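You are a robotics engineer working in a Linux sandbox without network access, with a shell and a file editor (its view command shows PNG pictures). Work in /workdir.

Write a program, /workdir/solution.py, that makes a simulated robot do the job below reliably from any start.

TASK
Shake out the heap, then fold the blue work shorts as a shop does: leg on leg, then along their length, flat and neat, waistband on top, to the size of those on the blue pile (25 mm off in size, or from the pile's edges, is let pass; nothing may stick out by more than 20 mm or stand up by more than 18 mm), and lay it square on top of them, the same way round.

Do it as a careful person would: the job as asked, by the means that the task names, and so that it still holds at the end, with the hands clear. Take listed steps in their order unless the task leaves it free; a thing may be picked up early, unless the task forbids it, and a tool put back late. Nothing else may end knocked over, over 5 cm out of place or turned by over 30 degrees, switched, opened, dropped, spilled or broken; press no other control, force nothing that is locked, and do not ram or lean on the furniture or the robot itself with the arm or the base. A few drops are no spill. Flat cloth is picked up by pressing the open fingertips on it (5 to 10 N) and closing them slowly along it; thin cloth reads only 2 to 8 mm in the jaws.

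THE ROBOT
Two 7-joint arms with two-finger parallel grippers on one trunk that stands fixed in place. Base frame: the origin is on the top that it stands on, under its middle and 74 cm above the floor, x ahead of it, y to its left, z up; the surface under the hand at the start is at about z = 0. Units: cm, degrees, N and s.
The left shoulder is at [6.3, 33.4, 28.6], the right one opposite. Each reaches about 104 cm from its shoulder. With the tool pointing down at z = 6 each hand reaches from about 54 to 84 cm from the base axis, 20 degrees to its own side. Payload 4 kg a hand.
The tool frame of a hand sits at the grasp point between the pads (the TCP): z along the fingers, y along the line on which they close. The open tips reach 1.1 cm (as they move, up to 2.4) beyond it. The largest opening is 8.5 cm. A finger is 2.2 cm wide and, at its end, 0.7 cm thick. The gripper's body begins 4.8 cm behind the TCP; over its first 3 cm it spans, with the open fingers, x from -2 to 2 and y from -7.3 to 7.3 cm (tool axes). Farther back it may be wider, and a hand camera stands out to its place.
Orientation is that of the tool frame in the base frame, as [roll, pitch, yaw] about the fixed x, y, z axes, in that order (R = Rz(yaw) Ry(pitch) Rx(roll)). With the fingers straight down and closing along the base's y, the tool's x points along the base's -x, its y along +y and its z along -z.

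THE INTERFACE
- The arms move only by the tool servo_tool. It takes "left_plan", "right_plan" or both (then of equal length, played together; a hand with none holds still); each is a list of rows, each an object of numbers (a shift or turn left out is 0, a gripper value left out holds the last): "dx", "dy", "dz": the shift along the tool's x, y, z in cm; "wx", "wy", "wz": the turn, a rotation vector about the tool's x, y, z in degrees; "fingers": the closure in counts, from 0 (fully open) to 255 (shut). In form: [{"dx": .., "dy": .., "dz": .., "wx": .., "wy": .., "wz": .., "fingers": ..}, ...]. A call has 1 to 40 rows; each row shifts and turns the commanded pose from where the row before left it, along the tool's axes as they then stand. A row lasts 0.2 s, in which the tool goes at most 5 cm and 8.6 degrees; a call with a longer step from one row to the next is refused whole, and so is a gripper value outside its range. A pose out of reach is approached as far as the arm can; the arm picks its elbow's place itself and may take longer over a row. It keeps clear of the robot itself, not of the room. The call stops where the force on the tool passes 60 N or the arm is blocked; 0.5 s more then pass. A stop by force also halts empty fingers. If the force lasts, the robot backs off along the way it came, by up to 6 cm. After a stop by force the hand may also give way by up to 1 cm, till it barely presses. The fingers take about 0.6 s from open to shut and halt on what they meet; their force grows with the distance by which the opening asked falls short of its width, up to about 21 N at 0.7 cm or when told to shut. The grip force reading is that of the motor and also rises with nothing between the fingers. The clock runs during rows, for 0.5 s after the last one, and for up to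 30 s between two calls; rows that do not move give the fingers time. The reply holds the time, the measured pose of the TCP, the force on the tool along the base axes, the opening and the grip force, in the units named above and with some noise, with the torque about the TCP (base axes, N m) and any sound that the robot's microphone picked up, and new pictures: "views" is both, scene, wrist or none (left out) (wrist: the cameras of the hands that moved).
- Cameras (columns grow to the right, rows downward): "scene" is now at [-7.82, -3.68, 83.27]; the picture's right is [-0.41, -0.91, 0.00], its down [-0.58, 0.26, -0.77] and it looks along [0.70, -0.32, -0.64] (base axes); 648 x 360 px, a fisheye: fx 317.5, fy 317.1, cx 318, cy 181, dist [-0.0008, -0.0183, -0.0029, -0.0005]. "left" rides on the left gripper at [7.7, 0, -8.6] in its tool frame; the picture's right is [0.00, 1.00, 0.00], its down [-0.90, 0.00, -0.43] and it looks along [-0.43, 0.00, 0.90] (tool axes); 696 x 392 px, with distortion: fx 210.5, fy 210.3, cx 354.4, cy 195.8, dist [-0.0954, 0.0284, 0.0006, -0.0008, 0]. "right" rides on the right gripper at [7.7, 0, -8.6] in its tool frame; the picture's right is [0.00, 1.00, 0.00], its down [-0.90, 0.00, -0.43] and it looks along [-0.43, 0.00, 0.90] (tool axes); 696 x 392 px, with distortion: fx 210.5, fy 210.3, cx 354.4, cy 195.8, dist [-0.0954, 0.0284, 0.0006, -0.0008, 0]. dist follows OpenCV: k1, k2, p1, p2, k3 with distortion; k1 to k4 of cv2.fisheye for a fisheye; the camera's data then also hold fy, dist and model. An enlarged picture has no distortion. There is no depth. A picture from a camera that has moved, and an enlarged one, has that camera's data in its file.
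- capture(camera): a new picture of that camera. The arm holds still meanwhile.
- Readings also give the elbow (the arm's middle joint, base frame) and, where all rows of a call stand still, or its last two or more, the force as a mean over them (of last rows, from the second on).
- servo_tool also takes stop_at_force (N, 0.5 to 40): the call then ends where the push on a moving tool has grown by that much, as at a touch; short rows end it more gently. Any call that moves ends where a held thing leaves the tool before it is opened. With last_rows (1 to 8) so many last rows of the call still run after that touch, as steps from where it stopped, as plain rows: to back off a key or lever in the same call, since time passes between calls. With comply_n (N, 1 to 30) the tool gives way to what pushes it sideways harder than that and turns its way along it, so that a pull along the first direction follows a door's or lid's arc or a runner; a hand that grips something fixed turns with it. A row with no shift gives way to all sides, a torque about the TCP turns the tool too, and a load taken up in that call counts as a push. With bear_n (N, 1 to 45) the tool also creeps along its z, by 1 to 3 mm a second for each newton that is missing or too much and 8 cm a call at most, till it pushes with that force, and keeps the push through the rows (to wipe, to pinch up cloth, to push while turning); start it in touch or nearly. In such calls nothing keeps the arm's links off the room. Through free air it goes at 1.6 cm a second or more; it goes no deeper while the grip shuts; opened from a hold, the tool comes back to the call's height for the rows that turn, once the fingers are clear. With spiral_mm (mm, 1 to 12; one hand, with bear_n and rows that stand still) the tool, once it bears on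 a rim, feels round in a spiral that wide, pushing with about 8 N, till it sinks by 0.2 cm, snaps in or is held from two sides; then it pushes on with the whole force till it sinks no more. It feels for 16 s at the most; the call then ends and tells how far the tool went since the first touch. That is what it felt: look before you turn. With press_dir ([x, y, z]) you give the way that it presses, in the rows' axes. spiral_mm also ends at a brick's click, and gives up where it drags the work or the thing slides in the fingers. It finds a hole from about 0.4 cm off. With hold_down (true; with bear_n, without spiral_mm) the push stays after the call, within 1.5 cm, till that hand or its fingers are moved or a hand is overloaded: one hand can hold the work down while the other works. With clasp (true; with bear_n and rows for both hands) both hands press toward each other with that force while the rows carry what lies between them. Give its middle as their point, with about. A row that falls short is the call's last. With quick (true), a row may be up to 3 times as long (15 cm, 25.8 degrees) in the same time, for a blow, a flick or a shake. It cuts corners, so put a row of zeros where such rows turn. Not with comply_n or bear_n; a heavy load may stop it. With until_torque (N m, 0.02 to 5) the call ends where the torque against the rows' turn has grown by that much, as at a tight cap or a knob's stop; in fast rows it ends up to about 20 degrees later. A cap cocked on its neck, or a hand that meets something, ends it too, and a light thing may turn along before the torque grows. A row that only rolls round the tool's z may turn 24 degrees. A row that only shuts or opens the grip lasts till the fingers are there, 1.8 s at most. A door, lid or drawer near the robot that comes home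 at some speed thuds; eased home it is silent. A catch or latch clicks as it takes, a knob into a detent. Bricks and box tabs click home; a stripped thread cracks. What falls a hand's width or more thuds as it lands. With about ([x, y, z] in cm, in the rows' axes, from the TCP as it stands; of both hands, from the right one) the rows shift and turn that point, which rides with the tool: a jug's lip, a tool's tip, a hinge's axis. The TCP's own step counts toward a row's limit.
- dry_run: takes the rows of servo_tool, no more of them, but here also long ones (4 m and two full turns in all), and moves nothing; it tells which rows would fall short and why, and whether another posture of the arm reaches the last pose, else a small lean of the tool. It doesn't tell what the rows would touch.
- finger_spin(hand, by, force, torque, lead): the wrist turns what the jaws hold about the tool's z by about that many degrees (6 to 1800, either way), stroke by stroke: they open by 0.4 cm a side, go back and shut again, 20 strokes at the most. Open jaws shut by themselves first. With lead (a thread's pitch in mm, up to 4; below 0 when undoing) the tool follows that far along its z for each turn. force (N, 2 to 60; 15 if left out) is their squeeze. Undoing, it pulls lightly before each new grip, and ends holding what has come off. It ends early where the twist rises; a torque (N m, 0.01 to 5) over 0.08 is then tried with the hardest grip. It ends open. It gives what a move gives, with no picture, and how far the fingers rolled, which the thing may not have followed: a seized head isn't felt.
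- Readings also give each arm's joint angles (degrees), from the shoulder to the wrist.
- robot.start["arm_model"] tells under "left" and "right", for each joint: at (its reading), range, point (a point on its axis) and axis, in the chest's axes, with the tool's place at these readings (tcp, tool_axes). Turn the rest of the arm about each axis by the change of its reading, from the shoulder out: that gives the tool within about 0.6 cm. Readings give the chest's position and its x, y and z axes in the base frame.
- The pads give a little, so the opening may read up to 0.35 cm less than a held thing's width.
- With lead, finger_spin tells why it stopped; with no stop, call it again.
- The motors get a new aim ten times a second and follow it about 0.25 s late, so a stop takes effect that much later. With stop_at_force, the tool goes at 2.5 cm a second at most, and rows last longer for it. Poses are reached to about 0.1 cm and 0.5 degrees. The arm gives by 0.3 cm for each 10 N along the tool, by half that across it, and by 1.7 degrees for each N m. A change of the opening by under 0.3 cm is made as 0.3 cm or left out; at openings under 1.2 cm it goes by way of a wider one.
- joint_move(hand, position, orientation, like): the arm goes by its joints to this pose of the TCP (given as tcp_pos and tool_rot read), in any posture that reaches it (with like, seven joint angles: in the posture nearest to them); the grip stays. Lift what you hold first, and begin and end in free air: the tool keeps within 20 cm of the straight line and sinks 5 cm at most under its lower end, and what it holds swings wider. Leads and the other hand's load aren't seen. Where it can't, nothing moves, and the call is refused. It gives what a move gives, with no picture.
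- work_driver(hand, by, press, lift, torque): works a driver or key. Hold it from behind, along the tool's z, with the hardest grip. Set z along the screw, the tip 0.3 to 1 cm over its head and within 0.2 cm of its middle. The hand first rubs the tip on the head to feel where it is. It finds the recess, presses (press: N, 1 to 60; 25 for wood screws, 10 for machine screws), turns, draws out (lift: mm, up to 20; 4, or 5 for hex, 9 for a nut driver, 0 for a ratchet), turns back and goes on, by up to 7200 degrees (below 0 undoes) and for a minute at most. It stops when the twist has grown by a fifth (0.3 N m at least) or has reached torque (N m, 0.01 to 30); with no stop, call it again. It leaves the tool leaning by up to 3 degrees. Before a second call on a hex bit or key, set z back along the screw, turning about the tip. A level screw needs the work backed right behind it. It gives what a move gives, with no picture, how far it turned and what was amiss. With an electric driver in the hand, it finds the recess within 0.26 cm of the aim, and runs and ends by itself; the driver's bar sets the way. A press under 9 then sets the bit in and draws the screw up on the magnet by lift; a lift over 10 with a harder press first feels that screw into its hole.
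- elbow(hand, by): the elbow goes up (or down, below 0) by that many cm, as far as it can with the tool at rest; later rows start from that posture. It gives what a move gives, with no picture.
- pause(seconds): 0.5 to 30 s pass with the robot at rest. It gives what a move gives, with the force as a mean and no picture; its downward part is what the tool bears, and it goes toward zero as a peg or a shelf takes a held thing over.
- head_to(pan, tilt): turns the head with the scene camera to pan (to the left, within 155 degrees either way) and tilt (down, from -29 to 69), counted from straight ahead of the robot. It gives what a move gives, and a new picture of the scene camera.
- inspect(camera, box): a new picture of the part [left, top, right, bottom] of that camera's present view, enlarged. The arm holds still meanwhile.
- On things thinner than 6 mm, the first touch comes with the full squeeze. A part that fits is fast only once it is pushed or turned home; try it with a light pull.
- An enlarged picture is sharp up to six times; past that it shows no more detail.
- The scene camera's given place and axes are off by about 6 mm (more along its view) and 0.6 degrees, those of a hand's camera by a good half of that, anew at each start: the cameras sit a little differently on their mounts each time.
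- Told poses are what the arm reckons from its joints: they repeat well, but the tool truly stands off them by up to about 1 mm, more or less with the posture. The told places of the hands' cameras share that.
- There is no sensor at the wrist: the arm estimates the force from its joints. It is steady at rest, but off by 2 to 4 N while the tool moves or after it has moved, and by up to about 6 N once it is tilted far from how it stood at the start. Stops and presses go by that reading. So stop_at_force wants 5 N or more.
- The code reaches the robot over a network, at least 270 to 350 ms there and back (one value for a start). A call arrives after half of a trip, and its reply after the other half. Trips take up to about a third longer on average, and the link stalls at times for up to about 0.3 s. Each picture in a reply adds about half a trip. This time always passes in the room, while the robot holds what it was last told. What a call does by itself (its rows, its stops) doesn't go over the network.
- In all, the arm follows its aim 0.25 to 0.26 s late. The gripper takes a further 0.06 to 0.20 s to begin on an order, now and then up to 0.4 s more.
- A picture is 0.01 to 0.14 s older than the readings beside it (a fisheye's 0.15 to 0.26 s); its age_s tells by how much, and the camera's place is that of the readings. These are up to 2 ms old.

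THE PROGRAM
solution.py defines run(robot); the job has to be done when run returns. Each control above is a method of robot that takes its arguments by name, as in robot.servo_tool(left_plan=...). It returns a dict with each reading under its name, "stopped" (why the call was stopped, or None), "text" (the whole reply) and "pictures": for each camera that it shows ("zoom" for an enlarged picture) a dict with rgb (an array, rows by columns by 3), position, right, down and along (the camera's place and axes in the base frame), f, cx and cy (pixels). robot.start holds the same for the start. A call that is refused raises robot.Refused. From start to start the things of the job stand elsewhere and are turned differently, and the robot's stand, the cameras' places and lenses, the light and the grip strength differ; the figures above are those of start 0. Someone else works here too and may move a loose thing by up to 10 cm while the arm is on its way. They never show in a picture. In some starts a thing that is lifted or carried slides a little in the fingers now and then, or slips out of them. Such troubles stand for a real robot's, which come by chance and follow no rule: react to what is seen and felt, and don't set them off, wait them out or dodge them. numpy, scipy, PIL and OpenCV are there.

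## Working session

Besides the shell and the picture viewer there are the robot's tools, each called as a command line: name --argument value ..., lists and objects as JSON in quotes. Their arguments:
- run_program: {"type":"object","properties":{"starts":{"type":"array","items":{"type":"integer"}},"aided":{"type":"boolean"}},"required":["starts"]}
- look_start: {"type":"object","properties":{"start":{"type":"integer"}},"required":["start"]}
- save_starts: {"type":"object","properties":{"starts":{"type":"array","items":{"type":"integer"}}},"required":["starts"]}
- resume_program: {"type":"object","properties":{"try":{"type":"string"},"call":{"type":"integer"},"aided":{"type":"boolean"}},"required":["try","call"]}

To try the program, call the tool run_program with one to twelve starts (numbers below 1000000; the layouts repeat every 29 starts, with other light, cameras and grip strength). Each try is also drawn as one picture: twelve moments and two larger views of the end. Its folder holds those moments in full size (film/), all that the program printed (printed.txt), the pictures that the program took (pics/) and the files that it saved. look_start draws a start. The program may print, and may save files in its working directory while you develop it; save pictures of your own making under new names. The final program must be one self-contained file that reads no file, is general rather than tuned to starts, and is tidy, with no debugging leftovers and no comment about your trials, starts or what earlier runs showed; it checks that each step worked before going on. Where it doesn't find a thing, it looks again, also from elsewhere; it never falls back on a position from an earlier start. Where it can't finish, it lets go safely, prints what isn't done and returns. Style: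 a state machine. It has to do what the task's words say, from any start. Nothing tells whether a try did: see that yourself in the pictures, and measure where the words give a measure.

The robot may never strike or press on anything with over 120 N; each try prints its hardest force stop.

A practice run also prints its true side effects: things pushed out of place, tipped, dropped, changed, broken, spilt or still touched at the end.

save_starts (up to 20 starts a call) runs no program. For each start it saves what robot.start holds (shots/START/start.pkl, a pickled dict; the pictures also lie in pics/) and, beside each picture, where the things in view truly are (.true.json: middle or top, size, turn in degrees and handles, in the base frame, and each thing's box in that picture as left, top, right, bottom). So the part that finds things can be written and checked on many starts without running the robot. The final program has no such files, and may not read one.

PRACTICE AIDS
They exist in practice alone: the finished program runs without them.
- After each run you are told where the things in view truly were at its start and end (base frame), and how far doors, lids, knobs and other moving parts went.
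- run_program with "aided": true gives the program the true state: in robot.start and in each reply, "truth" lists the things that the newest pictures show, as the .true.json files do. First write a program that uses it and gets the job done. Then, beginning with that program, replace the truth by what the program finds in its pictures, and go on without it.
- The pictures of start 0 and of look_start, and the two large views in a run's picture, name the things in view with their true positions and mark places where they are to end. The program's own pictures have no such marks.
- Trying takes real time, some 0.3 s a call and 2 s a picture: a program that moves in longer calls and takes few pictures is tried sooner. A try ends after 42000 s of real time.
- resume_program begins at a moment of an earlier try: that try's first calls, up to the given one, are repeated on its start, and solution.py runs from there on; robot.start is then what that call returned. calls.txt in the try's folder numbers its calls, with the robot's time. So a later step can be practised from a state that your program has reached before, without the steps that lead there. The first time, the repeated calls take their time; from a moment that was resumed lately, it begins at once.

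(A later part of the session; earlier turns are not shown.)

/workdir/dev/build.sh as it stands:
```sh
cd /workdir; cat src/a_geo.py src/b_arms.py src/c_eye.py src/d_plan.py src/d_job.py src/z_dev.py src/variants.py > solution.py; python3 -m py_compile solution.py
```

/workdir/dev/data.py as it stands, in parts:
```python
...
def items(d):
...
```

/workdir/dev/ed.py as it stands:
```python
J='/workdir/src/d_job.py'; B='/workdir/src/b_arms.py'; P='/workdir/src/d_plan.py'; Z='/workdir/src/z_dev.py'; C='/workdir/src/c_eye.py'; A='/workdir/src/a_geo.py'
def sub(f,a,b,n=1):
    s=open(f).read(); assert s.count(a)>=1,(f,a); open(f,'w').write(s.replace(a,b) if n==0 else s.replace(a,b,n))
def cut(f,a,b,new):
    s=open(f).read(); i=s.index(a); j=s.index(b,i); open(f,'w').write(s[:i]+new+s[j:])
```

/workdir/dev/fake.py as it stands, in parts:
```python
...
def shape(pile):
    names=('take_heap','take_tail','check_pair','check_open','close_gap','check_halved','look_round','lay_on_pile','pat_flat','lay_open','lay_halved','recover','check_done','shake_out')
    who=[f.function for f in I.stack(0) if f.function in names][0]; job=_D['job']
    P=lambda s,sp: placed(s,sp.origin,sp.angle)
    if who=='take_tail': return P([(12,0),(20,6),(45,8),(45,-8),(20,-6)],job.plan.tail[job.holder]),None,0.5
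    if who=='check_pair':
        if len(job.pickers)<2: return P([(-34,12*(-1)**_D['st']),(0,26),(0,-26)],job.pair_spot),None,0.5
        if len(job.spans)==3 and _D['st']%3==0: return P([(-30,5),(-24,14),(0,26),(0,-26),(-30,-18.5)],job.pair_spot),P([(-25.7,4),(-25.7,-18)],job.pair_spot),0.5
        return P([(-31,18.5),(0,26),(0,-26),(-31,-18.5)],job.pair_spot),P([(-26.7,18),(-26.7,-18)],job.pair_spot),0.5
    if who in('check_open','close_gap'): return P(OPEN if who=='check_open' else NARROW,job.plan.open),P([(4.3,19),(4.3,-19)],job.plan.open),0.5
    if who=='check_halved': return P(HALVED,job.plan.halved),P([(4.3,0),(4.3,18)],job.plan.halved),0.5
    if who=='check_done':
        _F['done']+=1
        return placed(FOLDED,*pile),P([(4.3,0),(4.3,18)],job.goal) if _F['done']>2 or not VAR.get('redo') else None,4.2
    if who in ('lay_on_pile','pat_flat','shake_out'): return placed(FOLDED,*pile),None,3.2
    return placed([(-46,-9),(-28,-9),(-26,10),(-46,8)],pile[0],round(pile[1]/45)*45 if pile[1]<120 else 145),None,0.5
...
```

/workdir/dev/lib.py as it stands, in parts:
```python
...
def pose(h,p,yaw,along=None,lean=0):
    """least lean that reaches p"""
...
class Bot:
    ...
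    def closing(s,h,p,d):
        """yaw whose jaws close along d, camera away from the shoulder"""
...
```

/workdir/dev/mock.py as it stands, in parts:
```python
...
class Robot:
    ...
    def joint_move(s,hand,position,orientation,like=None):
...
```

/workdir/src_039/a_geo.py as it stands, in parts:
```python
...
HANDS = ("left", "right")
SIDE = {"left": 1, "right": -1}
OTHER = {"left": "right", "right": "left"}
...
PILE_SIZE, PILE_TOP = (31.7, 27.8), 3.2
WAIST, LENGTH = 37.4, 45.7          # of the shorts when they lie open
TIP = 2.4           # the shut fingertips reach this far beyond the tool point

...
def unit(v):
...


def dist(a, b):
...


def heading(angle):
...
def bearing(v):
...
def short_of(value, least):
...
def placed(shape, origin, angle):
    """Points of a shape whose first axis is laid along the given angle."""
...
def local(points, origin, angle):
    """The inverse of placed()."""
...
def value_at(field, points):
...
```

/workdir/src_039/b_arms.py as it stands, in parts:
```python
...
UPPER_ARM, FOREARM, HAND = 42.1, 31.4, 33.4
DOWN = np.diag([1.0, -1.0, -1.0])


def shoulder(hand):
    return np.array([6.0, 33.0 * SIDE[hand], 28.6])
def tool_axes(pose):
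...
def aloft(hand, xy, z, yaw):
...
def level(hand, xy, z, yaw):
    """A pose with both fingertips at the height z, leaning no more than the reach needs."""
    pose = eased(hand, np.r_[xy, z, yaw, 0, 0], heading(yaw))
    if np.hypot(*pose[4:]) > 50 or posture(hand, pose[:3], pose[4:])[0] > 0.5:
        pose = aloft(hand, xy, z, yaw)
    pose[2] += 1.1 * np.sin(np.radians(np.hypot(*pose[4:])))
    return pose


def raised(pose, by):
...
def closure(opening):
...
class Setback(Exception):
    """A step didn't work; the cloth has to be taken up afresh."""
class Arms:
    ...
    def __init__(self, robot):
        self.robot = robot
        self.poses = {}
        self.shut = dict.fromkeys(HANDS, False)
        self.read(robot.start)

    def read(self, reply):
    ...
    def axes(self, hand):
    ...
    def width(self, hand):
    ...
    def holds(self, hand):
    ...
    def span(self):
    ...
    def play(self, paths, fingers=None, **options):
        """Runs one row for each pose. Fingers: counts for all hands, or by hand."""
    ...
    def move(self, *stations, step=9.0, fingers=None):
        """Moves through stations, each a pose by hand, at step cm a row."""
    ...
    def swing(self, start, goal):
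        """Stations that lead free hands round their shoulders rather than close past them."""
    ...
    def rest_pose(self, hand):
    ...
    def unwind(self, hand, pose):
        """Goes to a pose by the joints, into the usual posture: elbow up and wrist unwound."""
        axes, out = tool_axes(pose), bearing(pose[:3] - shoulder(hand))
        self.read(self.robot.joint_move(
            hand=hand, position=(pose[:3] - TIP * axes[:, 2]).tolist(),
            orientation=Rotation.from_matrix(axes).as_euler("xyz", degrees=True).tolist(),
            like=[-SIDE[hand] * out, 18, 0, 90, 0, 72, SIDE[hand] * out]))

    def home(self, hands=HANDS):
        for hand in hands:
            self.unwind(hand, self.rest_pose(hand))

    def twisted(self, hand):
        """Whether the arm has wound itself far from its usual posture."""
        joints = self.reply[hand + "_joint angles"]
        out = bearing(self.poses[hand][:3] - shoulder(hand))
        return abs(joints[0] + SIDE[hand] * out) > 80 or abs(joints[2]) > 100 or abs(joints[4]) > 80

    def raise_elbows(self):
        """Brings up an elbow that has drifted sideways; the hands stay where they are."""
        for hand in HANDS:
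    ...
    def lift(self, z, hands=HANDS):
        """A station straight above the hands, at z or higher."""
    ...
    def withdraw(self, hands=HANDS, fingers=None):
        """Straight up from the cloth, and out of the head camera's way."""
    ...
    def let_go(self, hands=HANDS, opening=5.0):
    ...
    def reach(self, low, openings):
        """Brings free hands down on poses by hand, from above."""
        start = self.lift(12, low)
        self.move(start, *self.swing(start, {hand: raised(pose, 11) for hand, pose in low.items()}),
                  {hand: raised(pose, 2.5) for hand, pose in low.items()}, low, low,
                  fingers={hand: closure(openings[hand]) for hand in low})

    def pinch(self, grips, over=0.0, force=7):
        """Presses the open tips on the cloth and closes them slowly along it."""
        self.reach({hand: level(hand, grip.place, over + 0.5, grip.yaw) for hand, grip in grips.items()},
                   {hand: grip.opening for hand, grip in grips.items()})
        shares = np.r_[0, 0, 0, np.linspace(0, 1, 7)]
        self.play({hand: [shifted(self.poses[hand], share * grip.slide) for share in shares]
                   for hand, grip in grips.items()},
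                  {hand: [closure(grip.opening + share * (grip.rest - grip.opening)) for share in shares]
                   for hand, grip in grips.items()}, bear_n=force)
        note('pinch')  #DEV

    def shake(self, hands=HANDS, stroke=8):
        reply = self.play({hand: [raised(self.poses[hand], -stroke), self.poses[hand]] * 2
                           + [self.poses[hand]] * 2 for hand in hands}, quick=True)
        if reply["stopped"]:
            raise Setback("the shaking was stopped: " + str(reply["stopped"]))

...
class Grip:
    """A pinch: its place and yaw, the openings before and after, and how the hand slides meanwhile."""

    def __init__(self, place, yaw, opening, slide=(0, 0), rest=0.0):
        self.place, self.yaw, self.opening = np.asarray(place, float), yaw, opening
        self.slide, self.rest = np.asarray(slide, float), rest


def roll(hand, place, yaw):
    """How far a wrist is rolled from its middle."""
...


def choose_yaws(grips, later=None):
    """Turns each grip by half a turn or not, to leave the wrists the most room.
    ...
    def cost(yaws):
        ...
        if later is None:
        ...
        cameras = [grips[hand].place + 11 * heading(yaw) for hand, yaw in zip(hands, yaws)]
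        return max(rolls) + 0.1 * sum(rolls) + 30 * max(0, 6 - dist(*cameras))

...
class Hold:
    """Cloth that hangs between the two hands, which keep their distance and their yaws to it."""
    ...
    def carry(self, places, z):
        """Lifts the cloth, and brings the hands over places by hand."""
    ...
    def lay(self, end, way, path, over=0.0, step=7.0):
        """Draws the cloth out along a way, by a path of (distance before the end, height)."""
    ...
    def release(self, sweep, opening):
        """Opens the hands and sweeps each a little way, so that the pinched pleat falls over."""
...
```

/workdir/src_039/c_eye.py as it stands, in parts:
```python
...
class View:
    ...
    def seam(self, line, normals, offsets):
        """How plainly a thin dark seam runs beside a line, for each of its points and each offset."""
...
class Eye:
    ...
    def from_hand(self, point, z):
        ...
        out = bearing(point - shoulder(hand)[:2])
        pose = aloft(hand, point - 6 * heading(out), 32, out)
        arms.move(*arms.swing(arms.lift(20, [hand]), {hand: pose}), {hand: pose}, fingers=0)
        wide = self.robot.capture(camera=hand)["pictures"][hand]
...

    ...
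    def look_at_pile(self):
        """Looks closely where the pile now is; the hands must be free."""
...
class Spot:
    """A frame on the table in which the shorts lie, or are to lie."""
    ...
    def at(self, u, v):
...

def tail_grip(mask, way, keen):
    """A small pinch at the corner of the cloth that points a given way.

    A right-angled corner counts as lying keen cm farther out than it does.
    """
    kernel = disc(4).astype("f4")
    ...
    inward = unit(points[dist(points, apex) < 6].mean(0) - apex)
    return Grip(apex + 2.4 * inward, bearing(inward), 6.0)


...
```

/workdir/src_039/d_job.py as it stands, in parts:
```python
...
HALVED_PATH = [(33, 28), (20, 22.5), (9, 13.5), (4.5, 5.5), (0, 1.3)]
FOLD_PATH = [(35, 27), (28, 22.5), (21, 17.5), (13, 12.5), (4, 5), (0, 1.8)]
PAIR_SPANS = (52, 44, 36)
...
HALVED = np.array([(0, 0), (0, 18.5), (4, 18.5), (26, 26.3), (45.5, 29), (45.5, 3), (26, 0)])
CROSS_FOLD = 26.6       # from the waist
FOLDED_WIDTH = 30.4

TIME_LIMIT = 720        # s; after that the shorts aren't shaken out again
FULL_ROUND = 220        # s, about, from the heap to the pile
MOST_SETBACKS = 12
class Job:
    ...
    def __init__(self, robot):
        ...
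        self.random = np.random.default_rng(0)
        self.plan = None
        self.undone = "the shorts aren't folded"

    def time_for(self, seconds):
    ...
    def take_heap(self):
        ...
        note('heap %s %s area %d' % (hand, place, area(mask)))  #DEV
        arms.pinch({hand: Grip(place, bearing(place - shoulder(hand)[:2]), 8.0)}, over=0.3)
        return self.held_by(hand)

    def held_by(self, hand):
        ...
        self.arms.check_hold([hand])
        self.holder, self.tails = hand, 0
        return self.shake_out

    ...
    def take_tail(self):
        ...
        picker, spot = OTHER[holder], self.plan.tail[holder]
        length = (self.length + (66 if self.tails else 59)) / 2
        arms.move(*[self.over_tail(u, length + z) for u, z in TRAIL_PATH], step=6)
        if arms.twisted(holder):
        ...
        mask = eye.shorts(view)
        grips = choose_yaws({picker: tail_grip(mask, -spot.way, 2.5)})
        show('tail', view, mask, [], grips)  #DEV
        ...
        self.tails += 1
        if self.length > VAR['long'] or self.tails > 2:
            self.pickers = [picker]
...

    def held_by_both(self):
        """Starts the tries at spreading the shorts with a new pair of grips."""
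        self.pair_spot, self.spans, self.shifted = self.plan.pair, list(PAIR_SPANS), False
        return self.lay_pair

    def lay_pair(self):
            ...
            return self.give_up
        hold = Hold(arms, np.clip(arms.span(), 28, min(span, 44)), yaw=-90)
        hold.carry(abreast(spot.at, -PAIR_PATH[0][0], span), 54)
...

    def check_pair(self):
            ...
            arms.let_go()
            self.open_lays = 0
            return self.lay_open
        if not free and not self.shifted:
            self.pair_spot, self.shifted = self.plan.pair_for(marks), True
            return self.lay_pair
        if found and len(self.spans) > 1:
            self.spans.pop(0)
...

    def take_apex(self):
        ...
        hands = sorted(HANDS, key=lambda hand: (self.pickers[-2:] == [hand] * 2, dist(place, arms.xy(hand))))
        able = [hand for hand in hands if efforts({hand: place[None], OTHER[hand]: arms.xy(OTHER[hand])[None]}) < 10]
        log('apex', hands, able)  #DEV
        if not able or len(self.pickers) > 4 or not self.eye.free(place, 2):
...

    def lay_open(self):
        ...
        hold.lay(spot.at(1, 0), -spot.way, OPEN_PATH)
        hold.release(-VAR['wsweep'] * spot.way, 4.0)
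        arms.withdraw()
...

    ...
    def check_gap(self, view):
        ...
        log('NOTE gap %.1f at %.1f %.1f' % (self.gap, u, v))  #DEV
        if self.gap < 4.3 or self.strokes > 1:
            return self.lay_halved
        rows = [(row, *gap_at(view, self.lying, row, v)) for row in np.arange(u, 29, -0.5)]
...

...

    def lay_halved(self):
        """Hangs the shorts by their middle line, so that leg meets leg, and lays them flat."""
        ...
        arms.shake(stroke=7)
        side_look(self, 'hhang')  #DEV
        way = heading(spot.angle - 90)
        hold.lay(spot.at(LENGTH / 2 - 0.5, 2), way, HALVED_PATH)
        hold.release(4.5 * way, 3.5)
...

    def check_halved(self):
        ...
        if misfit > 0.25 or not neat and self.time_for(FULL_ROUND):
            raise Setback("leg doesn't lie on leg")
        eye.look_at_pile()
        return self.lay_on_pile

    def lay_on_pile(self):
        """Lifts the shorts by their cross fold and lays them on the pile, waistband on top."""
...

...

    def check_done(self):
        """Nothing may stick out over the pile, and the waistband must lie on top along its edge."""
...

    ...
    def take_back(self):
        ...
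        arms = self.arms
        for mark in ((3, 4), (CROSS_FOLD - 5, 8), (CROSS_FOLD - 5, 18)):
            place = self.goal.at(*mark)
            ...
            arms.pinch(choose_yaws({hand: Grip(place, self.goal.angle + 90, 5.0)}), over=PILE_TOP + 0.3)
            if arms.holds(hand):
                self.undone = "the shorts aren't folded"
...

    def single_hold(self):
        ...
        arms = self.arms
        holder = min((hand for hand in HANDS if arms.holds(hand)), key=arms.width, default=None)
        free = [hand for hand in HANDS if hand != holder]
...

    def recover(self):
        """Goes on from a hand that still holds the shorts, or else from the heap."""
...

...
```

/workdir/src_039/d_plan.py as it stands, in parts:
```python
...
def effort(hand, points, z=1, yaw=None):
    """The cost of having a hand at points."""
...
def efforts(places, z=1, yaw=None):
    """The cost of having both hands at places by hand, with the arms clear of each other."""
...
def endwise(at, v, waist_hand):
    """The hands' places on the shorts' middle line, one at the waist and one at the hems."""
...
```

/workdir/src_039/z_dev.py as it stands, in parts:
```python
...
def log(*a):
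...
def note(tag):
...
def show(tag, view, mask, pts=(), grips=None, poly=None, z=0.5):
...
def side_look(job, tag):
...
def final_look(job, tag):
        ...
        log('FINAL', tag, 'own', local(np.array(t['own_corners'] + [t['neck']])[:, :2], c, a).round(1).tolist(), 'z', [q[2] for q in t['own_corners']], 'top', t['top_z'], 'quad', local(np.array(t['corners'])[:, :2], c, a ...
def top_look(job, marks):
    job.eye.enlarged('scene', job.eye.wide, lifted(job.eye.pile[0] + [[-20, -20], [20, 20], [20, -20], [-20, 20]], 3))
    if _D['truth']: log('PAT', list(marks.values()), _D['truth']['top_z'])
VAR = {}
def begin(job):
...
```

```bash
cd /workdir && python3 - <<'E'
exec(open('dev/ed.py').read())
# ---- arms
sub(B,'''    pose[2] += 1.1 * np.sin(np.radians(np.hypot(*pose[4:])))
    return pose
''','''    up = tool_axes(pose)[2]
    pose[2] += max(1.1 * np.hypot(*up[:2]), -(BULGES @ up).min() - 0.5)
    return pose
''')
sub(B,'''DOWN = np.diag([1.0, -1.0, -1.0])
''','''DOWN = np.diag([1.0, -1.0, -1.0])
# The knuckles and the camera's corners, from the fingertips, in the tool's axes.
BULGES = np.array([(0, 7, -8.5), (0, -7, -8.5), (10, 4, -10), (10, -4, -10)])
''')
sub(B,'''    """A pose with both fingertips at the height z, leaning no more than the reach needs."""''',
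'''    """A pose with both fingertips at the height z, leaning no more than the reach needs.

    A hand that must lean far stays higher, so that no other part of it comes lower.
    """''')
sub(B,'''        self.shut = dict.fromkeys(HANDS, False)
''','''        self.shut = dict.fromkeys(HANDS, False)
        self.latest = None      # the hand that pinched last
''')
cut(B,'''        axes, out = tool_axes(pose), bearing(pose[:3] - shoulder(hand))
''','''    def twisted''','''        axes, out = tool_axes(pose), bearing(pose[:3] - shoulder(hand))
        try:
            self.read(self.robot.joint_move(
                hand=hand, position=(pose[:3] - TIP * axes[:, 2]).tolist(),
                orientation=Rotation.from_matrix(axes).as_euler("xyz", degrees=True).tolist(),
                like=[-SIDE[hand] * out, 18, 0, 90, 0, 72, SIDE[hand] * out]))
        except self.robot.Refused:
            log('REFUSED unwind', hand)  #DEV
            self.move(*self.swing(self.poses, {hand: pose}))

    def outermost_last(self, hands):
        return sorted(hands, key=lambda hand: SIDE[hand] * self.xy(hand)[1])

    def home(self, hands=HANDS):
        for hand in self.outermost_last(hands):
            self.unwind(hand, self.rest_pose(hand))

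''')
sub(B,'''    def outermost_last(self, hands):
        return sorted(hands, key=lambda hand: SIDE[hand] * self.xy(hand)[1])

    def home(self, hands=HANDS):
        for hand in self.outermost_last(hands):
''','''    def home(self, hands=HANDS):
        """Sends hands to their rest poses, first the one that is most on the other's side."""
        for hand in sorted(hands, key=lambda hand: SIDE[hand] * self.xy(hand)[1]):
''')
sub(B,'''        start = self.lift(12, low)
        self.move(start, *self.swing(''','''        for hand in filter(self.twisted, low):
            self.move(self.lift(18, [hand]))
            self.home([hand])
        start = self.lift(12, low)
        self.move(start, *self.swing(''')
cut(B,'''        shares = np.r_[0, 0, 0, np.linspace(0, 1, 7)]
''','''    def shake''','''        self.work_fingers(grips, np.r_[0, 0, 0, np.linspace(0, 1, 7)], force)
        self.latest = next(iter(grips))
        note('pinch')  #DEV

    def work_fingers(self, grips, shares, force):
        """Moves the pressing fingertips through shares of their grips' closing."""
        self.play({hand: [self.poses[hand]] * len(shares) for hand in grips},
                  {hand: [closure(grip.opening + share * (grip.rest - grip.opening)) for share in shares]
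                   for hand, grip in grips.items()}, bear_n=force)

    def thickness_within(self, least, most=np.inf):
        return all(least < self.width(hand) < most for hand in HANDS)

    def grasp(self, grips, least, most=np.inf, over=0.0, force=7):
        """Pinches with both hands, and tells whether they hold the right layers, also when lifted a little.

        If they don't, they spread the cloth out again and leave it.
        """
        self.pinch(grips, over, force)
        if self.thickness_within(least, most):
            low = dict(self.poses)
            self.move(self.lift(3.5), step=3)
            note('lifted')  #DEV
            if self.thickness_within(least):
                return True
            self.move(low, step=3)
        self.work_fingers(grips, np.linspace(0.8, 0, 6), force)
        self.withdraw()
        return False

''')
cut(B,'''    """A pinch: its place and yaw''','''def roll''','''    """A pinch: its place and yaw, and the openings before and after."""

    def __init__(self, place, yaw, opening, rest=0.0):
        self.place, self.yaw, self.opening, self.rest = np.asarray(place, float), yaw, opening, rest


''')
sub(B,'''        return max(rolls) + 0.1 * sum(rolls) + 30 * max(0, 6 - dist(*cameras))''',
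'''        camera_under = sum(0.1 * short_of(90, dist(later[hand], shoulder(hand)[:2])) * angle
                           for hand, angle in zip(hands, rolls[2:]))
        return max(rolls) + 0.1 * sum(rolls) + camera_under + 30 * short_of(dist(*cameras), 6)''')
# ---- eye
sub(C,'''        pose = aloft(hand, point - 6 * heading(out), 32, out)
''','''        pose = min((aloft(hand, point - back * heading(out), 35, out) for back in range(0, 26, 2)),
                   key=lambda pose: dist(pose[:2] + (35 - z) * np.tan(np.radians(pose[4:])), point))
''')
sub(C,'''def tail_grip(mask, way, keen):
    """A small pinch at the corner of the cloth that points a given way.

    A right-angled corner counts as lying keen cm farther out than it does.
''','''def tail_grip(mask, way, keen, light=False):
    """A pinch at the corner of the cloth that points a given way; a light one takes the top layer alone.

    A right-angled corner counts as lying keen cm farther out than it does.
''')
sub(C,'''    return Grip(apex + 2.4 * inward, bearing(inward), 6.0)''','''    inset, opening = (3.6, LIGHT_PINCH) if light else (2.4, 6.0)
    return Grip(apex + inset * inward, bearing(inward), opening)''')
sub(A,'''TIP = 2.4 ''','''LIGHT_PINCH = 3.4   # an opening that gathers only the top layer
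TIP = 2.4 ''')
# ---- job
sub(J,'''CROSS_FOLD = 26.6       # from the waist
FOLDED_WIDTH = 30.4

TIME_LIMIT = 720        # s; after that the shorts aren't shaken out again
FULL_ROUND = 220 ''','''CROSS_FOLD = 26.4       # from the waist, at the side seams
FOLDED_WIDTH = 30.4

# How thick a pinch reads that holds both legs: side by side at the hems, and leg on leg.
TWO_HEMS, TWO_LEGS, TWO_PLEATS = 0.305, 0.425, 1.0

# Where the folded shorts are patted, in the axes of HALVED: waistband, middle fold, cross fold, side seam.
PATS = [(2.3, 19.5), (2.3, 17.5), (2.3, 15.5), (2.3, 3), (2.3, 1), (8, 1.5), (14, 1.5), (19, 1.5),
        (23, 1.5), (23.2, 4.5), (23.5, 9), (23.8, 14), (24.1, 19), (24.4, 23.5), (24.6, 26.5),
        (19, 24.5), (13.5, 22.5), (15, 28.5), (9, 28.5), (8, 20), (14, 12), (14, 8.5), (14, 5), (2.3, 2)]

TIME_LIMIT = 1000       # s; after that the shorts aren't shaken out again
FULL_ROUND = 220 ''')
sub(J,'''        self.plan = None
''','''        self.plan = None
        self.doubled = False        # whether leg may still lie on leg while the shorts are shaken out
''')
sub(J,'''        arms.pinch({hand: Grip(place, bearing(place - shoulder(hand)[:2]), 8.0)}, over=0.3)
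''','''        opening, self.doubled = LIGHT_PINCH if self.doubled else 8.0, False
        arms.pinch({hand: Grip(place, bearing(place - shoulder(hand)[:2]), opening)}, over=0.3)
''')
sub(J,'''        self.holder, self.tails = hand, 0
''','''        self.holder, self.tails, self.misses = hand, 0, 0
''')
sub(J,'''        length = (self.length + (66 if self.tails else 59)) / 2
''','''        length = self.length + min(((66 if self.tails else 59) - self.length) / 2, 5) - 4 * (self.misses % 3)
''')
cut(J,'''        grips = choose_yaws({picker: tail_grip(mask''','''        if self.length > VAR['long']''','''        light = self.length < 46 and self.tails > 0 and self.misses % 2 == 0
        grips = choose_yaws({picker: tail_grip(mask, -spot.way, 2.5, light)})
        show('tail', view, mask, [], grips)  #DEV
        if eye.free(grips[picker].place, 2):
            arms.pinch(grips)
        if not arms.holds(picker):
            self.misses += 1
            return self.shake_out
        self.tails, self.misses = self.tails + 1, 0
''')
sub(J,"self.pair_spot, self.spans, self.shifted = self.plan.pair, list(PAIR_SPANS), False","self.pair_spot, self.spans, self.shifted = self.plan.pair, list(PAIR_SPANS), False")
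sub(J,"np.clip(arms.span(), 28, min(span, 44))","np.clip(arms.span(), 24, min(span, 44))")
sub(J,'''        if not free and not self.shifted:
            self.pair_spot''','''        if not free and not self.shifted:
            if len(marks) == 1 and value_at(eye.off_pile, self.apex.place) < 3:
                marks = np.r_[marks, marks + 9 * unit(spot.local(eye.pile[0]) - marks[0])]
            self.pair_spot''')
sub(J,'''        able = [hand for hand in hands if efforts({hand: place[None], OTHER[hand]: arms.xy(OTHER[hand])[None]}) < 10]
''','''        able = [hand for hand in hands if dist(place, arms.xy(OTHER[hand])) > 22
                and efforts({hand: place[None], OTHER[hand]: arms.xy(OTHER[hand])[None]}) < 10]
''')
sub(J,"            self.open_lays = 0\n","            self.open_lays = self.regrips = 0\n")
sub(J,"        if self.gap < 4.3 or self.strokes > 1:\n            return self.lay_halved","        if self.gap < 4.3 or self.strokes > 1:\n            return self.take_middle")
cut(J,'''    def lay_halved(self):''','''        side_look(self, 'hhang')''','''    def take_middle(self):
        """Pinches the middle of the waistband with one hand, and both legs' inner hems with the other."""
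        lying, waist_hand, (u, v) = self.lying, self.plan.waist_hand, self.hem
        more = 0.7 * self.regrips
        grips = {waist_hand: Grip(lying.at(2.0 + more, 0), lying.angle, 4.5 + more),
                 OTHER[waist_hand]: Grip(lying.at(u - more, v), lying.angle,
                                         np.clip(self.gap + VAR['hstrip'] + more, 5.5, 8.5))}
        if self.arms.grasp(choose_yaws(grips, endwise(self.plan.halved.at, 0, waist_hand)), TWO_HEMS):
            self.regrips = 0
            return self.lay_halved
        self.regrips += 1
        if self.regrips > 2:
            raise Setback("one hand can't get hold of both legs")
        return self.check_open

    def lay_halved(self):
        """Hangs the shorts by their middle line, so that leg meets leg, and lays them flat."""
        arms, spot = self.arms, self.plan.halved
        hold = Hold(arms, arms.span() + VAR['hstretch'])
        hold.carry(endwise(spot.at, HALVED_PATH[0][0] - 10, self.plan.waist_hand), 38)
        note('carried')  #DEV
        arms.shake(stroke=7)
''')
sub(J,'''        way = heading(spot.angle - 90)
''','''        if not arms.thickness_within(TWO_HEMS):
            raise Setback("a leg slipped out of the fingers")
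        way = heading(spot.angle - 90)
''')
sub(J,'''            raise Setback("leg doesn't lie on leg")
        eye.look_at_pile()
        return self.lay_on_pile
''','''            self.doubled = True
            raise Setback("leg doesn't lie on leg")
        eye.look_at_pile()
        return self.take_cross_fold
''')
cut(J,'''    def lay_on_pile(self):''','''    def check_done''','''    def take_cross_fold(self):
        """Pinches both ends of the cross fold, which slants so that the folded shorts get the pile's width."""
        lying, points = self.lying, self.points
        line = points[abs(points[:, 0] - CROSS_FOLD) < 1.2, 1]
        ends = {"left": np.percentile(line, 99.5), "right": np.percentile(line, 0.5)}
        outward = points @ (0.3, 1)
        hem = points[outward > np.percentile(outward, 99.8)].mean(0)
        slant = np.clip((FOLDED_WIDTH + 0.9 - hem[1]) / (2 * max(hem[0] - CROSS_FOLD, 8)), 0, 0.08)
        shift, opening = ((0, 5.2), (-0.8, 4.6), (0.5, 6.2))[self.regrips]
        marks = {hand: (CROSS_FOLD + shift + slant * (v - 24), v - 2.5 * SIDE[hand]) for hand, v in ends.items()}
        log('fold', np.round(list(ends.values()), 1), hem.round(1), slant.round(3))  #DEV
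        centre, angle = self.eye.pile
        self.goal = Spot(placed((-FOLDED_WIDTH / 2, 13.4), centre, angle), angle - 90)
        self.places = {hand: self.goal.at(u - 1.5, v) for hand, (u, v) in marks.items()}
        grips = {hand: Grip(lying.at(*mark), lying.angle + 90 - np.degrees(slant), opening)
                 for hand, mark in marks.items()}
        most = TWO_PLEATS if self.regrips < 2 else np.inf
        if self.arms.grasp(choose_yaws(grips, self.places), TWO_LEGS, most, over=0.4, force=9):
            return self.lay_on_pile
        self.regrips += 1
        if self.regrips > 2:
            self.doubled = True
            raise Setback("the hands can't get hold of both legs")
        return self.check_halved

    def lay_on_pile(self):
        """Lifts the shorts by their cross fold and lays them on the pile, waistband on top."""
        arms, places = self.arms, self.places
        hold = Hold(arms, arms.span() + 0.2)
        way = heading(bearing(places["left"] - places["right"]) - 90)
        hold.carry({hand: place - FOLD_PATH[0][0] * way for hand, place in places.items()}, 37)
        note('carried')  #DEV
        arms.shake(stroke=VAR['fshake'])
        side_look(self, 'fhang')  #DEV
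        if not arms.thickness_within(TWO_LEGS) and self.time_for(FULL_ROUND):
            raise Setback("a leg slipped out of the fingers")
        hold.lay((places["left"] + places["right"]) / 2, way, FOLD_PATH, PILE_TOP)
        hold.release(1.5 * way, 3.5)
        self.undone = "the shorts don't lie neatly on the pile"
        arms.withdraw()
        final_look(self, 'placed')  #DEV
        return self.pat_flat

    def pat_flat(self):
        """Presses the folds and the waistband flat with the fingertips."""
        arms, goal = self.arms, self.goal
        places, yaw = goal.at(*np.transpose(PATS)), goal.angle + 90
        efforts_by_hand = np.array([effort(hand, places, 4, yaw) for hand in HANDS])
        main = efforts_by_hand.sum(1).argmin()
        others = efforts_by_hand[main] > efforts_by_hand[1 - main] + 4
        for hand, share in ((HANDS[main], places[~others]), (HANDS[1 - main], places[others])):
            if len(share):
                grip = choose_yaws({hand: Grip(share.mean(0), yaw, 2.5)})[hand]
                arms.pat(hand, [level(hand, place, PILE_TOP + VAR['pat'], grip.yaw) for place in share], grip.opening)
        return self.check_done

''')
sub(B,'''    def shake(self''','''    def pat(self, hand, poses, opening):
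        """Dabs the fingertips down on each pose in turn, and withdraws."""
        start = self.lift(12, [hand])
        self.move(start, *self.swing(start, {hand: raised(poses[0], 8)}), fingers=closure(opening))
        self.move(*[{hand: raised(pose, z)} for pose in poses for z in (3.7, 0, 0, 0, 3.7)], step=7)
        self.withdraw([hand])

    def shake(self''')
cut(J,'''        for mark in ((3, 4)''','''            if arms.holds(hand):''','''        for mark, opening in (((3, 14), LIGHT_PINCH), ((3, 4), 5), ((20, 8), 5), ((20, 18), 6)):
            place = self.goal.at(*mark)
            hand = min(HANDS, key=lambda hand: effort(hand, place[None]))
            arms.pinch(choose_yaws({hand: Grip(place, self.goal.angle + 90, opening)}), over=PILE_TOP + 0.3)
''')
cut(J,'''        holder = min((hand for hand in HANDS if arms.holds(hand))''','''    def recover''','''
        def drawback(hand):
            return arms.width(hand) + 0.15 * (hand != arms.latest) + effort(hand, arms.xy(hand)[None], 20)[0] / 30

        holder = min(filter(arms.holds, HANDS), key=drawback, default=None)
        free = [hand for hand in HANDS if hand != holder]
        arms.let_go(free)
        arms.play({hand: [raised(arms.poses[hand], z) for z in (4, 8, 12)] for hand in free})
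        if holder is not None and dist(arms.xy(holder), arms.rest_pose(OTHER[holder])[:2]) < 35:
            arms.move(arms.lift(30, [holder]), {holder: aloft(holder, np.array([45, 0]), 45, arms.yaw(holder))})
        arms.home(free)
        if holder is not None and arms.twisted(holder):
            xy = arms.xy(holder)
            arms.unwind(holder, aloft(holder, xy, 40, bearing(xy - shoulder(holder)[:2])))
        return holder

''')
sub(J,"VAR['wsweep'] * spot.way","1.5 * spot.way")
sub(J,"VAR['long']","51")
cut(Z,'def top_look','VAR = {}','')
E
cat > src/variants.py <<'E'
BASE = dict(limit=600, quit=1, hstretch=0.7, hfit=0.13, hseam=1.9, hstrip=5.2, fshake=5, pat=0.15)
VARIANTS = {'*': BASE}
E
sed -i "s/'lay_on_pile','pat_flat','lay_open'/'take_cross_fold','lay_on_pile','pat_flat','lay_open'/" dev/fake.py
sh dev/build.sh && for s in 5 19 25 0; do timeout 250 python3 dev/mock.py $s 2>&1 | tail -30; done
```

```text
Traceback (most recent call last):
  File "/workdir/dev/mock.py", line 6, in <module>
    TB=pickle.load(open('/workdir/dev/tables.pkl','rb'))[st%29]; PL=pickle.load(open('/workdir/dev/piles.pkl','rb'))[st%29]
       ~~~~~~~~~~~~~~~~~~~~~~~~~~~~~~~~~~~~~~~~~~~~~~~~~^^^^^^^
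KeyError: 5
The shorts lie folded on the pile.
19 plan right ([29.0, -8.0], 70.0, 1.0) ([29.0, 26.0], -80.0, 2.9) ([76.0, 26.0], 5.0, 4.9) ([29.0, 3.0], 50.0, 7.2) ([41.0, -9.0], 40.0, 2.4)
apex ['right', 'left'] ['right', 'left']
NOTE ends -0.4 [44.5, 44.5]
NOTE gap 6.5 at 41.4 -0.4
NOTE gap 2.8 at 41.4 -0.2
NOTE halved 0.020 [41. -9.] 40.0 area 1069 seam [0.278 4.38  4.38 ]
  MOCK strain 0.0 gap -2.8 roll 135 ['move', 'carry', 'lay_on_pile'] [ 4. 52. 39.] [17. 34. 39.]
  MOCK strain 0.0 gap -3.8 roll 50 ['shake', 'lay_on_pile', 'run'] [ 4. 52. 39.] [17. 34. 39.]
  MOCK strain 0.0 gap -4.1 roll 72 ['move', 'lay', 'lay_on_pile'] [31. 74.  7.] [44. 55.  7.]
NOTE done [-15.4 -12.6] [13.2 14. ] seam [0.259 4.7   4.22 ]

The shorts lie folded on the pile.
25 plan right ([29.0, -8.0], 70.0, 1.0) ([32.0, 14.0], -90.0, 2.4) ([74.0, 15.0], -25.0, 4.4) ([28.0, -3.0], 45.0, 3.6) ([40.0, -10.0], 35.0, 0.9)
apex ['right', 'left'] ['right', 'left']
NOTE ends -0.4 [44.25, 44.5]
NOTE gap 6.2 at 41.3 -0.5
NOTE gap 3.0 at 41.3 -0.5
NOTE halved 0.015 [ 39.5 -10.5] 35.0 area 1070 seam [0.284 4.38  4.38 ]
  MOCK strain 5.6 gap -0.5 roll 107 ['move', 'carry', 'lay_on_pile'] [ 7. 36. 37.] [24. 26. 39.]
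  MOCK strain 2.1 gap 3.5 roll 107 ['shake', 'lay_on_pile', 'run'] [ 7. 36. 37.] [24. 26. 39.]
  MOCK strain 11.7 gap 3.2 roll 114 ['move', 'lay', 'lay_on_pile'] [27. 67.  7.] [44. 53.  7.]
NOTE done [-15.4 -12.7] [13.2 14. ] seam [0.273 4.38  4.54 ]

The shorts lie folded on the pile.
0 plan right ([29.0, -21.0], 70.0, 1.7) ([29.0, 6.0], -70.0, 1.0) ([71.0, -21.0], 15.0, 0.1) ([32.0, -21.0], 65.0, 1.9) ([26.0, -16.0], 20.0, 5.4)
apex ['left', 'right'] ['left', 'right']
pair [-32.   0.] [ 71.  -25.5] 10.0 0.0
NOTE ends 0.1 [44.5, 44.5]
NOTE gap 6.5 at 41.4 0.1
NOTE gap 2.8 at 41.4 0.2
NOTE halved 0.017 [ 26.  -16.5] 20.0 area 1069 seam [0.285 4.54  4.06 ]
NOTE done [-15.5 -12.3] [13.  14.1] seam [0.277 4.7   4.22 ]
```

```bash
cd /workdir && ls && wc -l src/*.py && cat src/variants.py 2>/dev/null; cat dev/build.sh
```

```text
__pycache__
dev
exp
pics
runs
shots
solution.py
src
src_037
src_039
src_old
start0
  320 src/a_geo.py
  434 src/b_arms.py
  326 src/c_eye.py
  463 src/d_job.py
  150 src/d_plan.py
    2 src/variants.py
   56 src/z_dev.py
 1751 total
BASE = dict(limit=600, quit=1, hstretch=0.7, hfit=0.13, hseam=1.9, hstrip=5.2, fshake=5, pat=0.15)
VARIANTS = {'*': BASE}
cd /workdir; cat src/a_geo.py src/b_arms.py src/c_eye.py src/d_plan.py src/d_job.py src/z_dev.py src/variants.py > solution.py; python3 -m py_compile solution.py
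```

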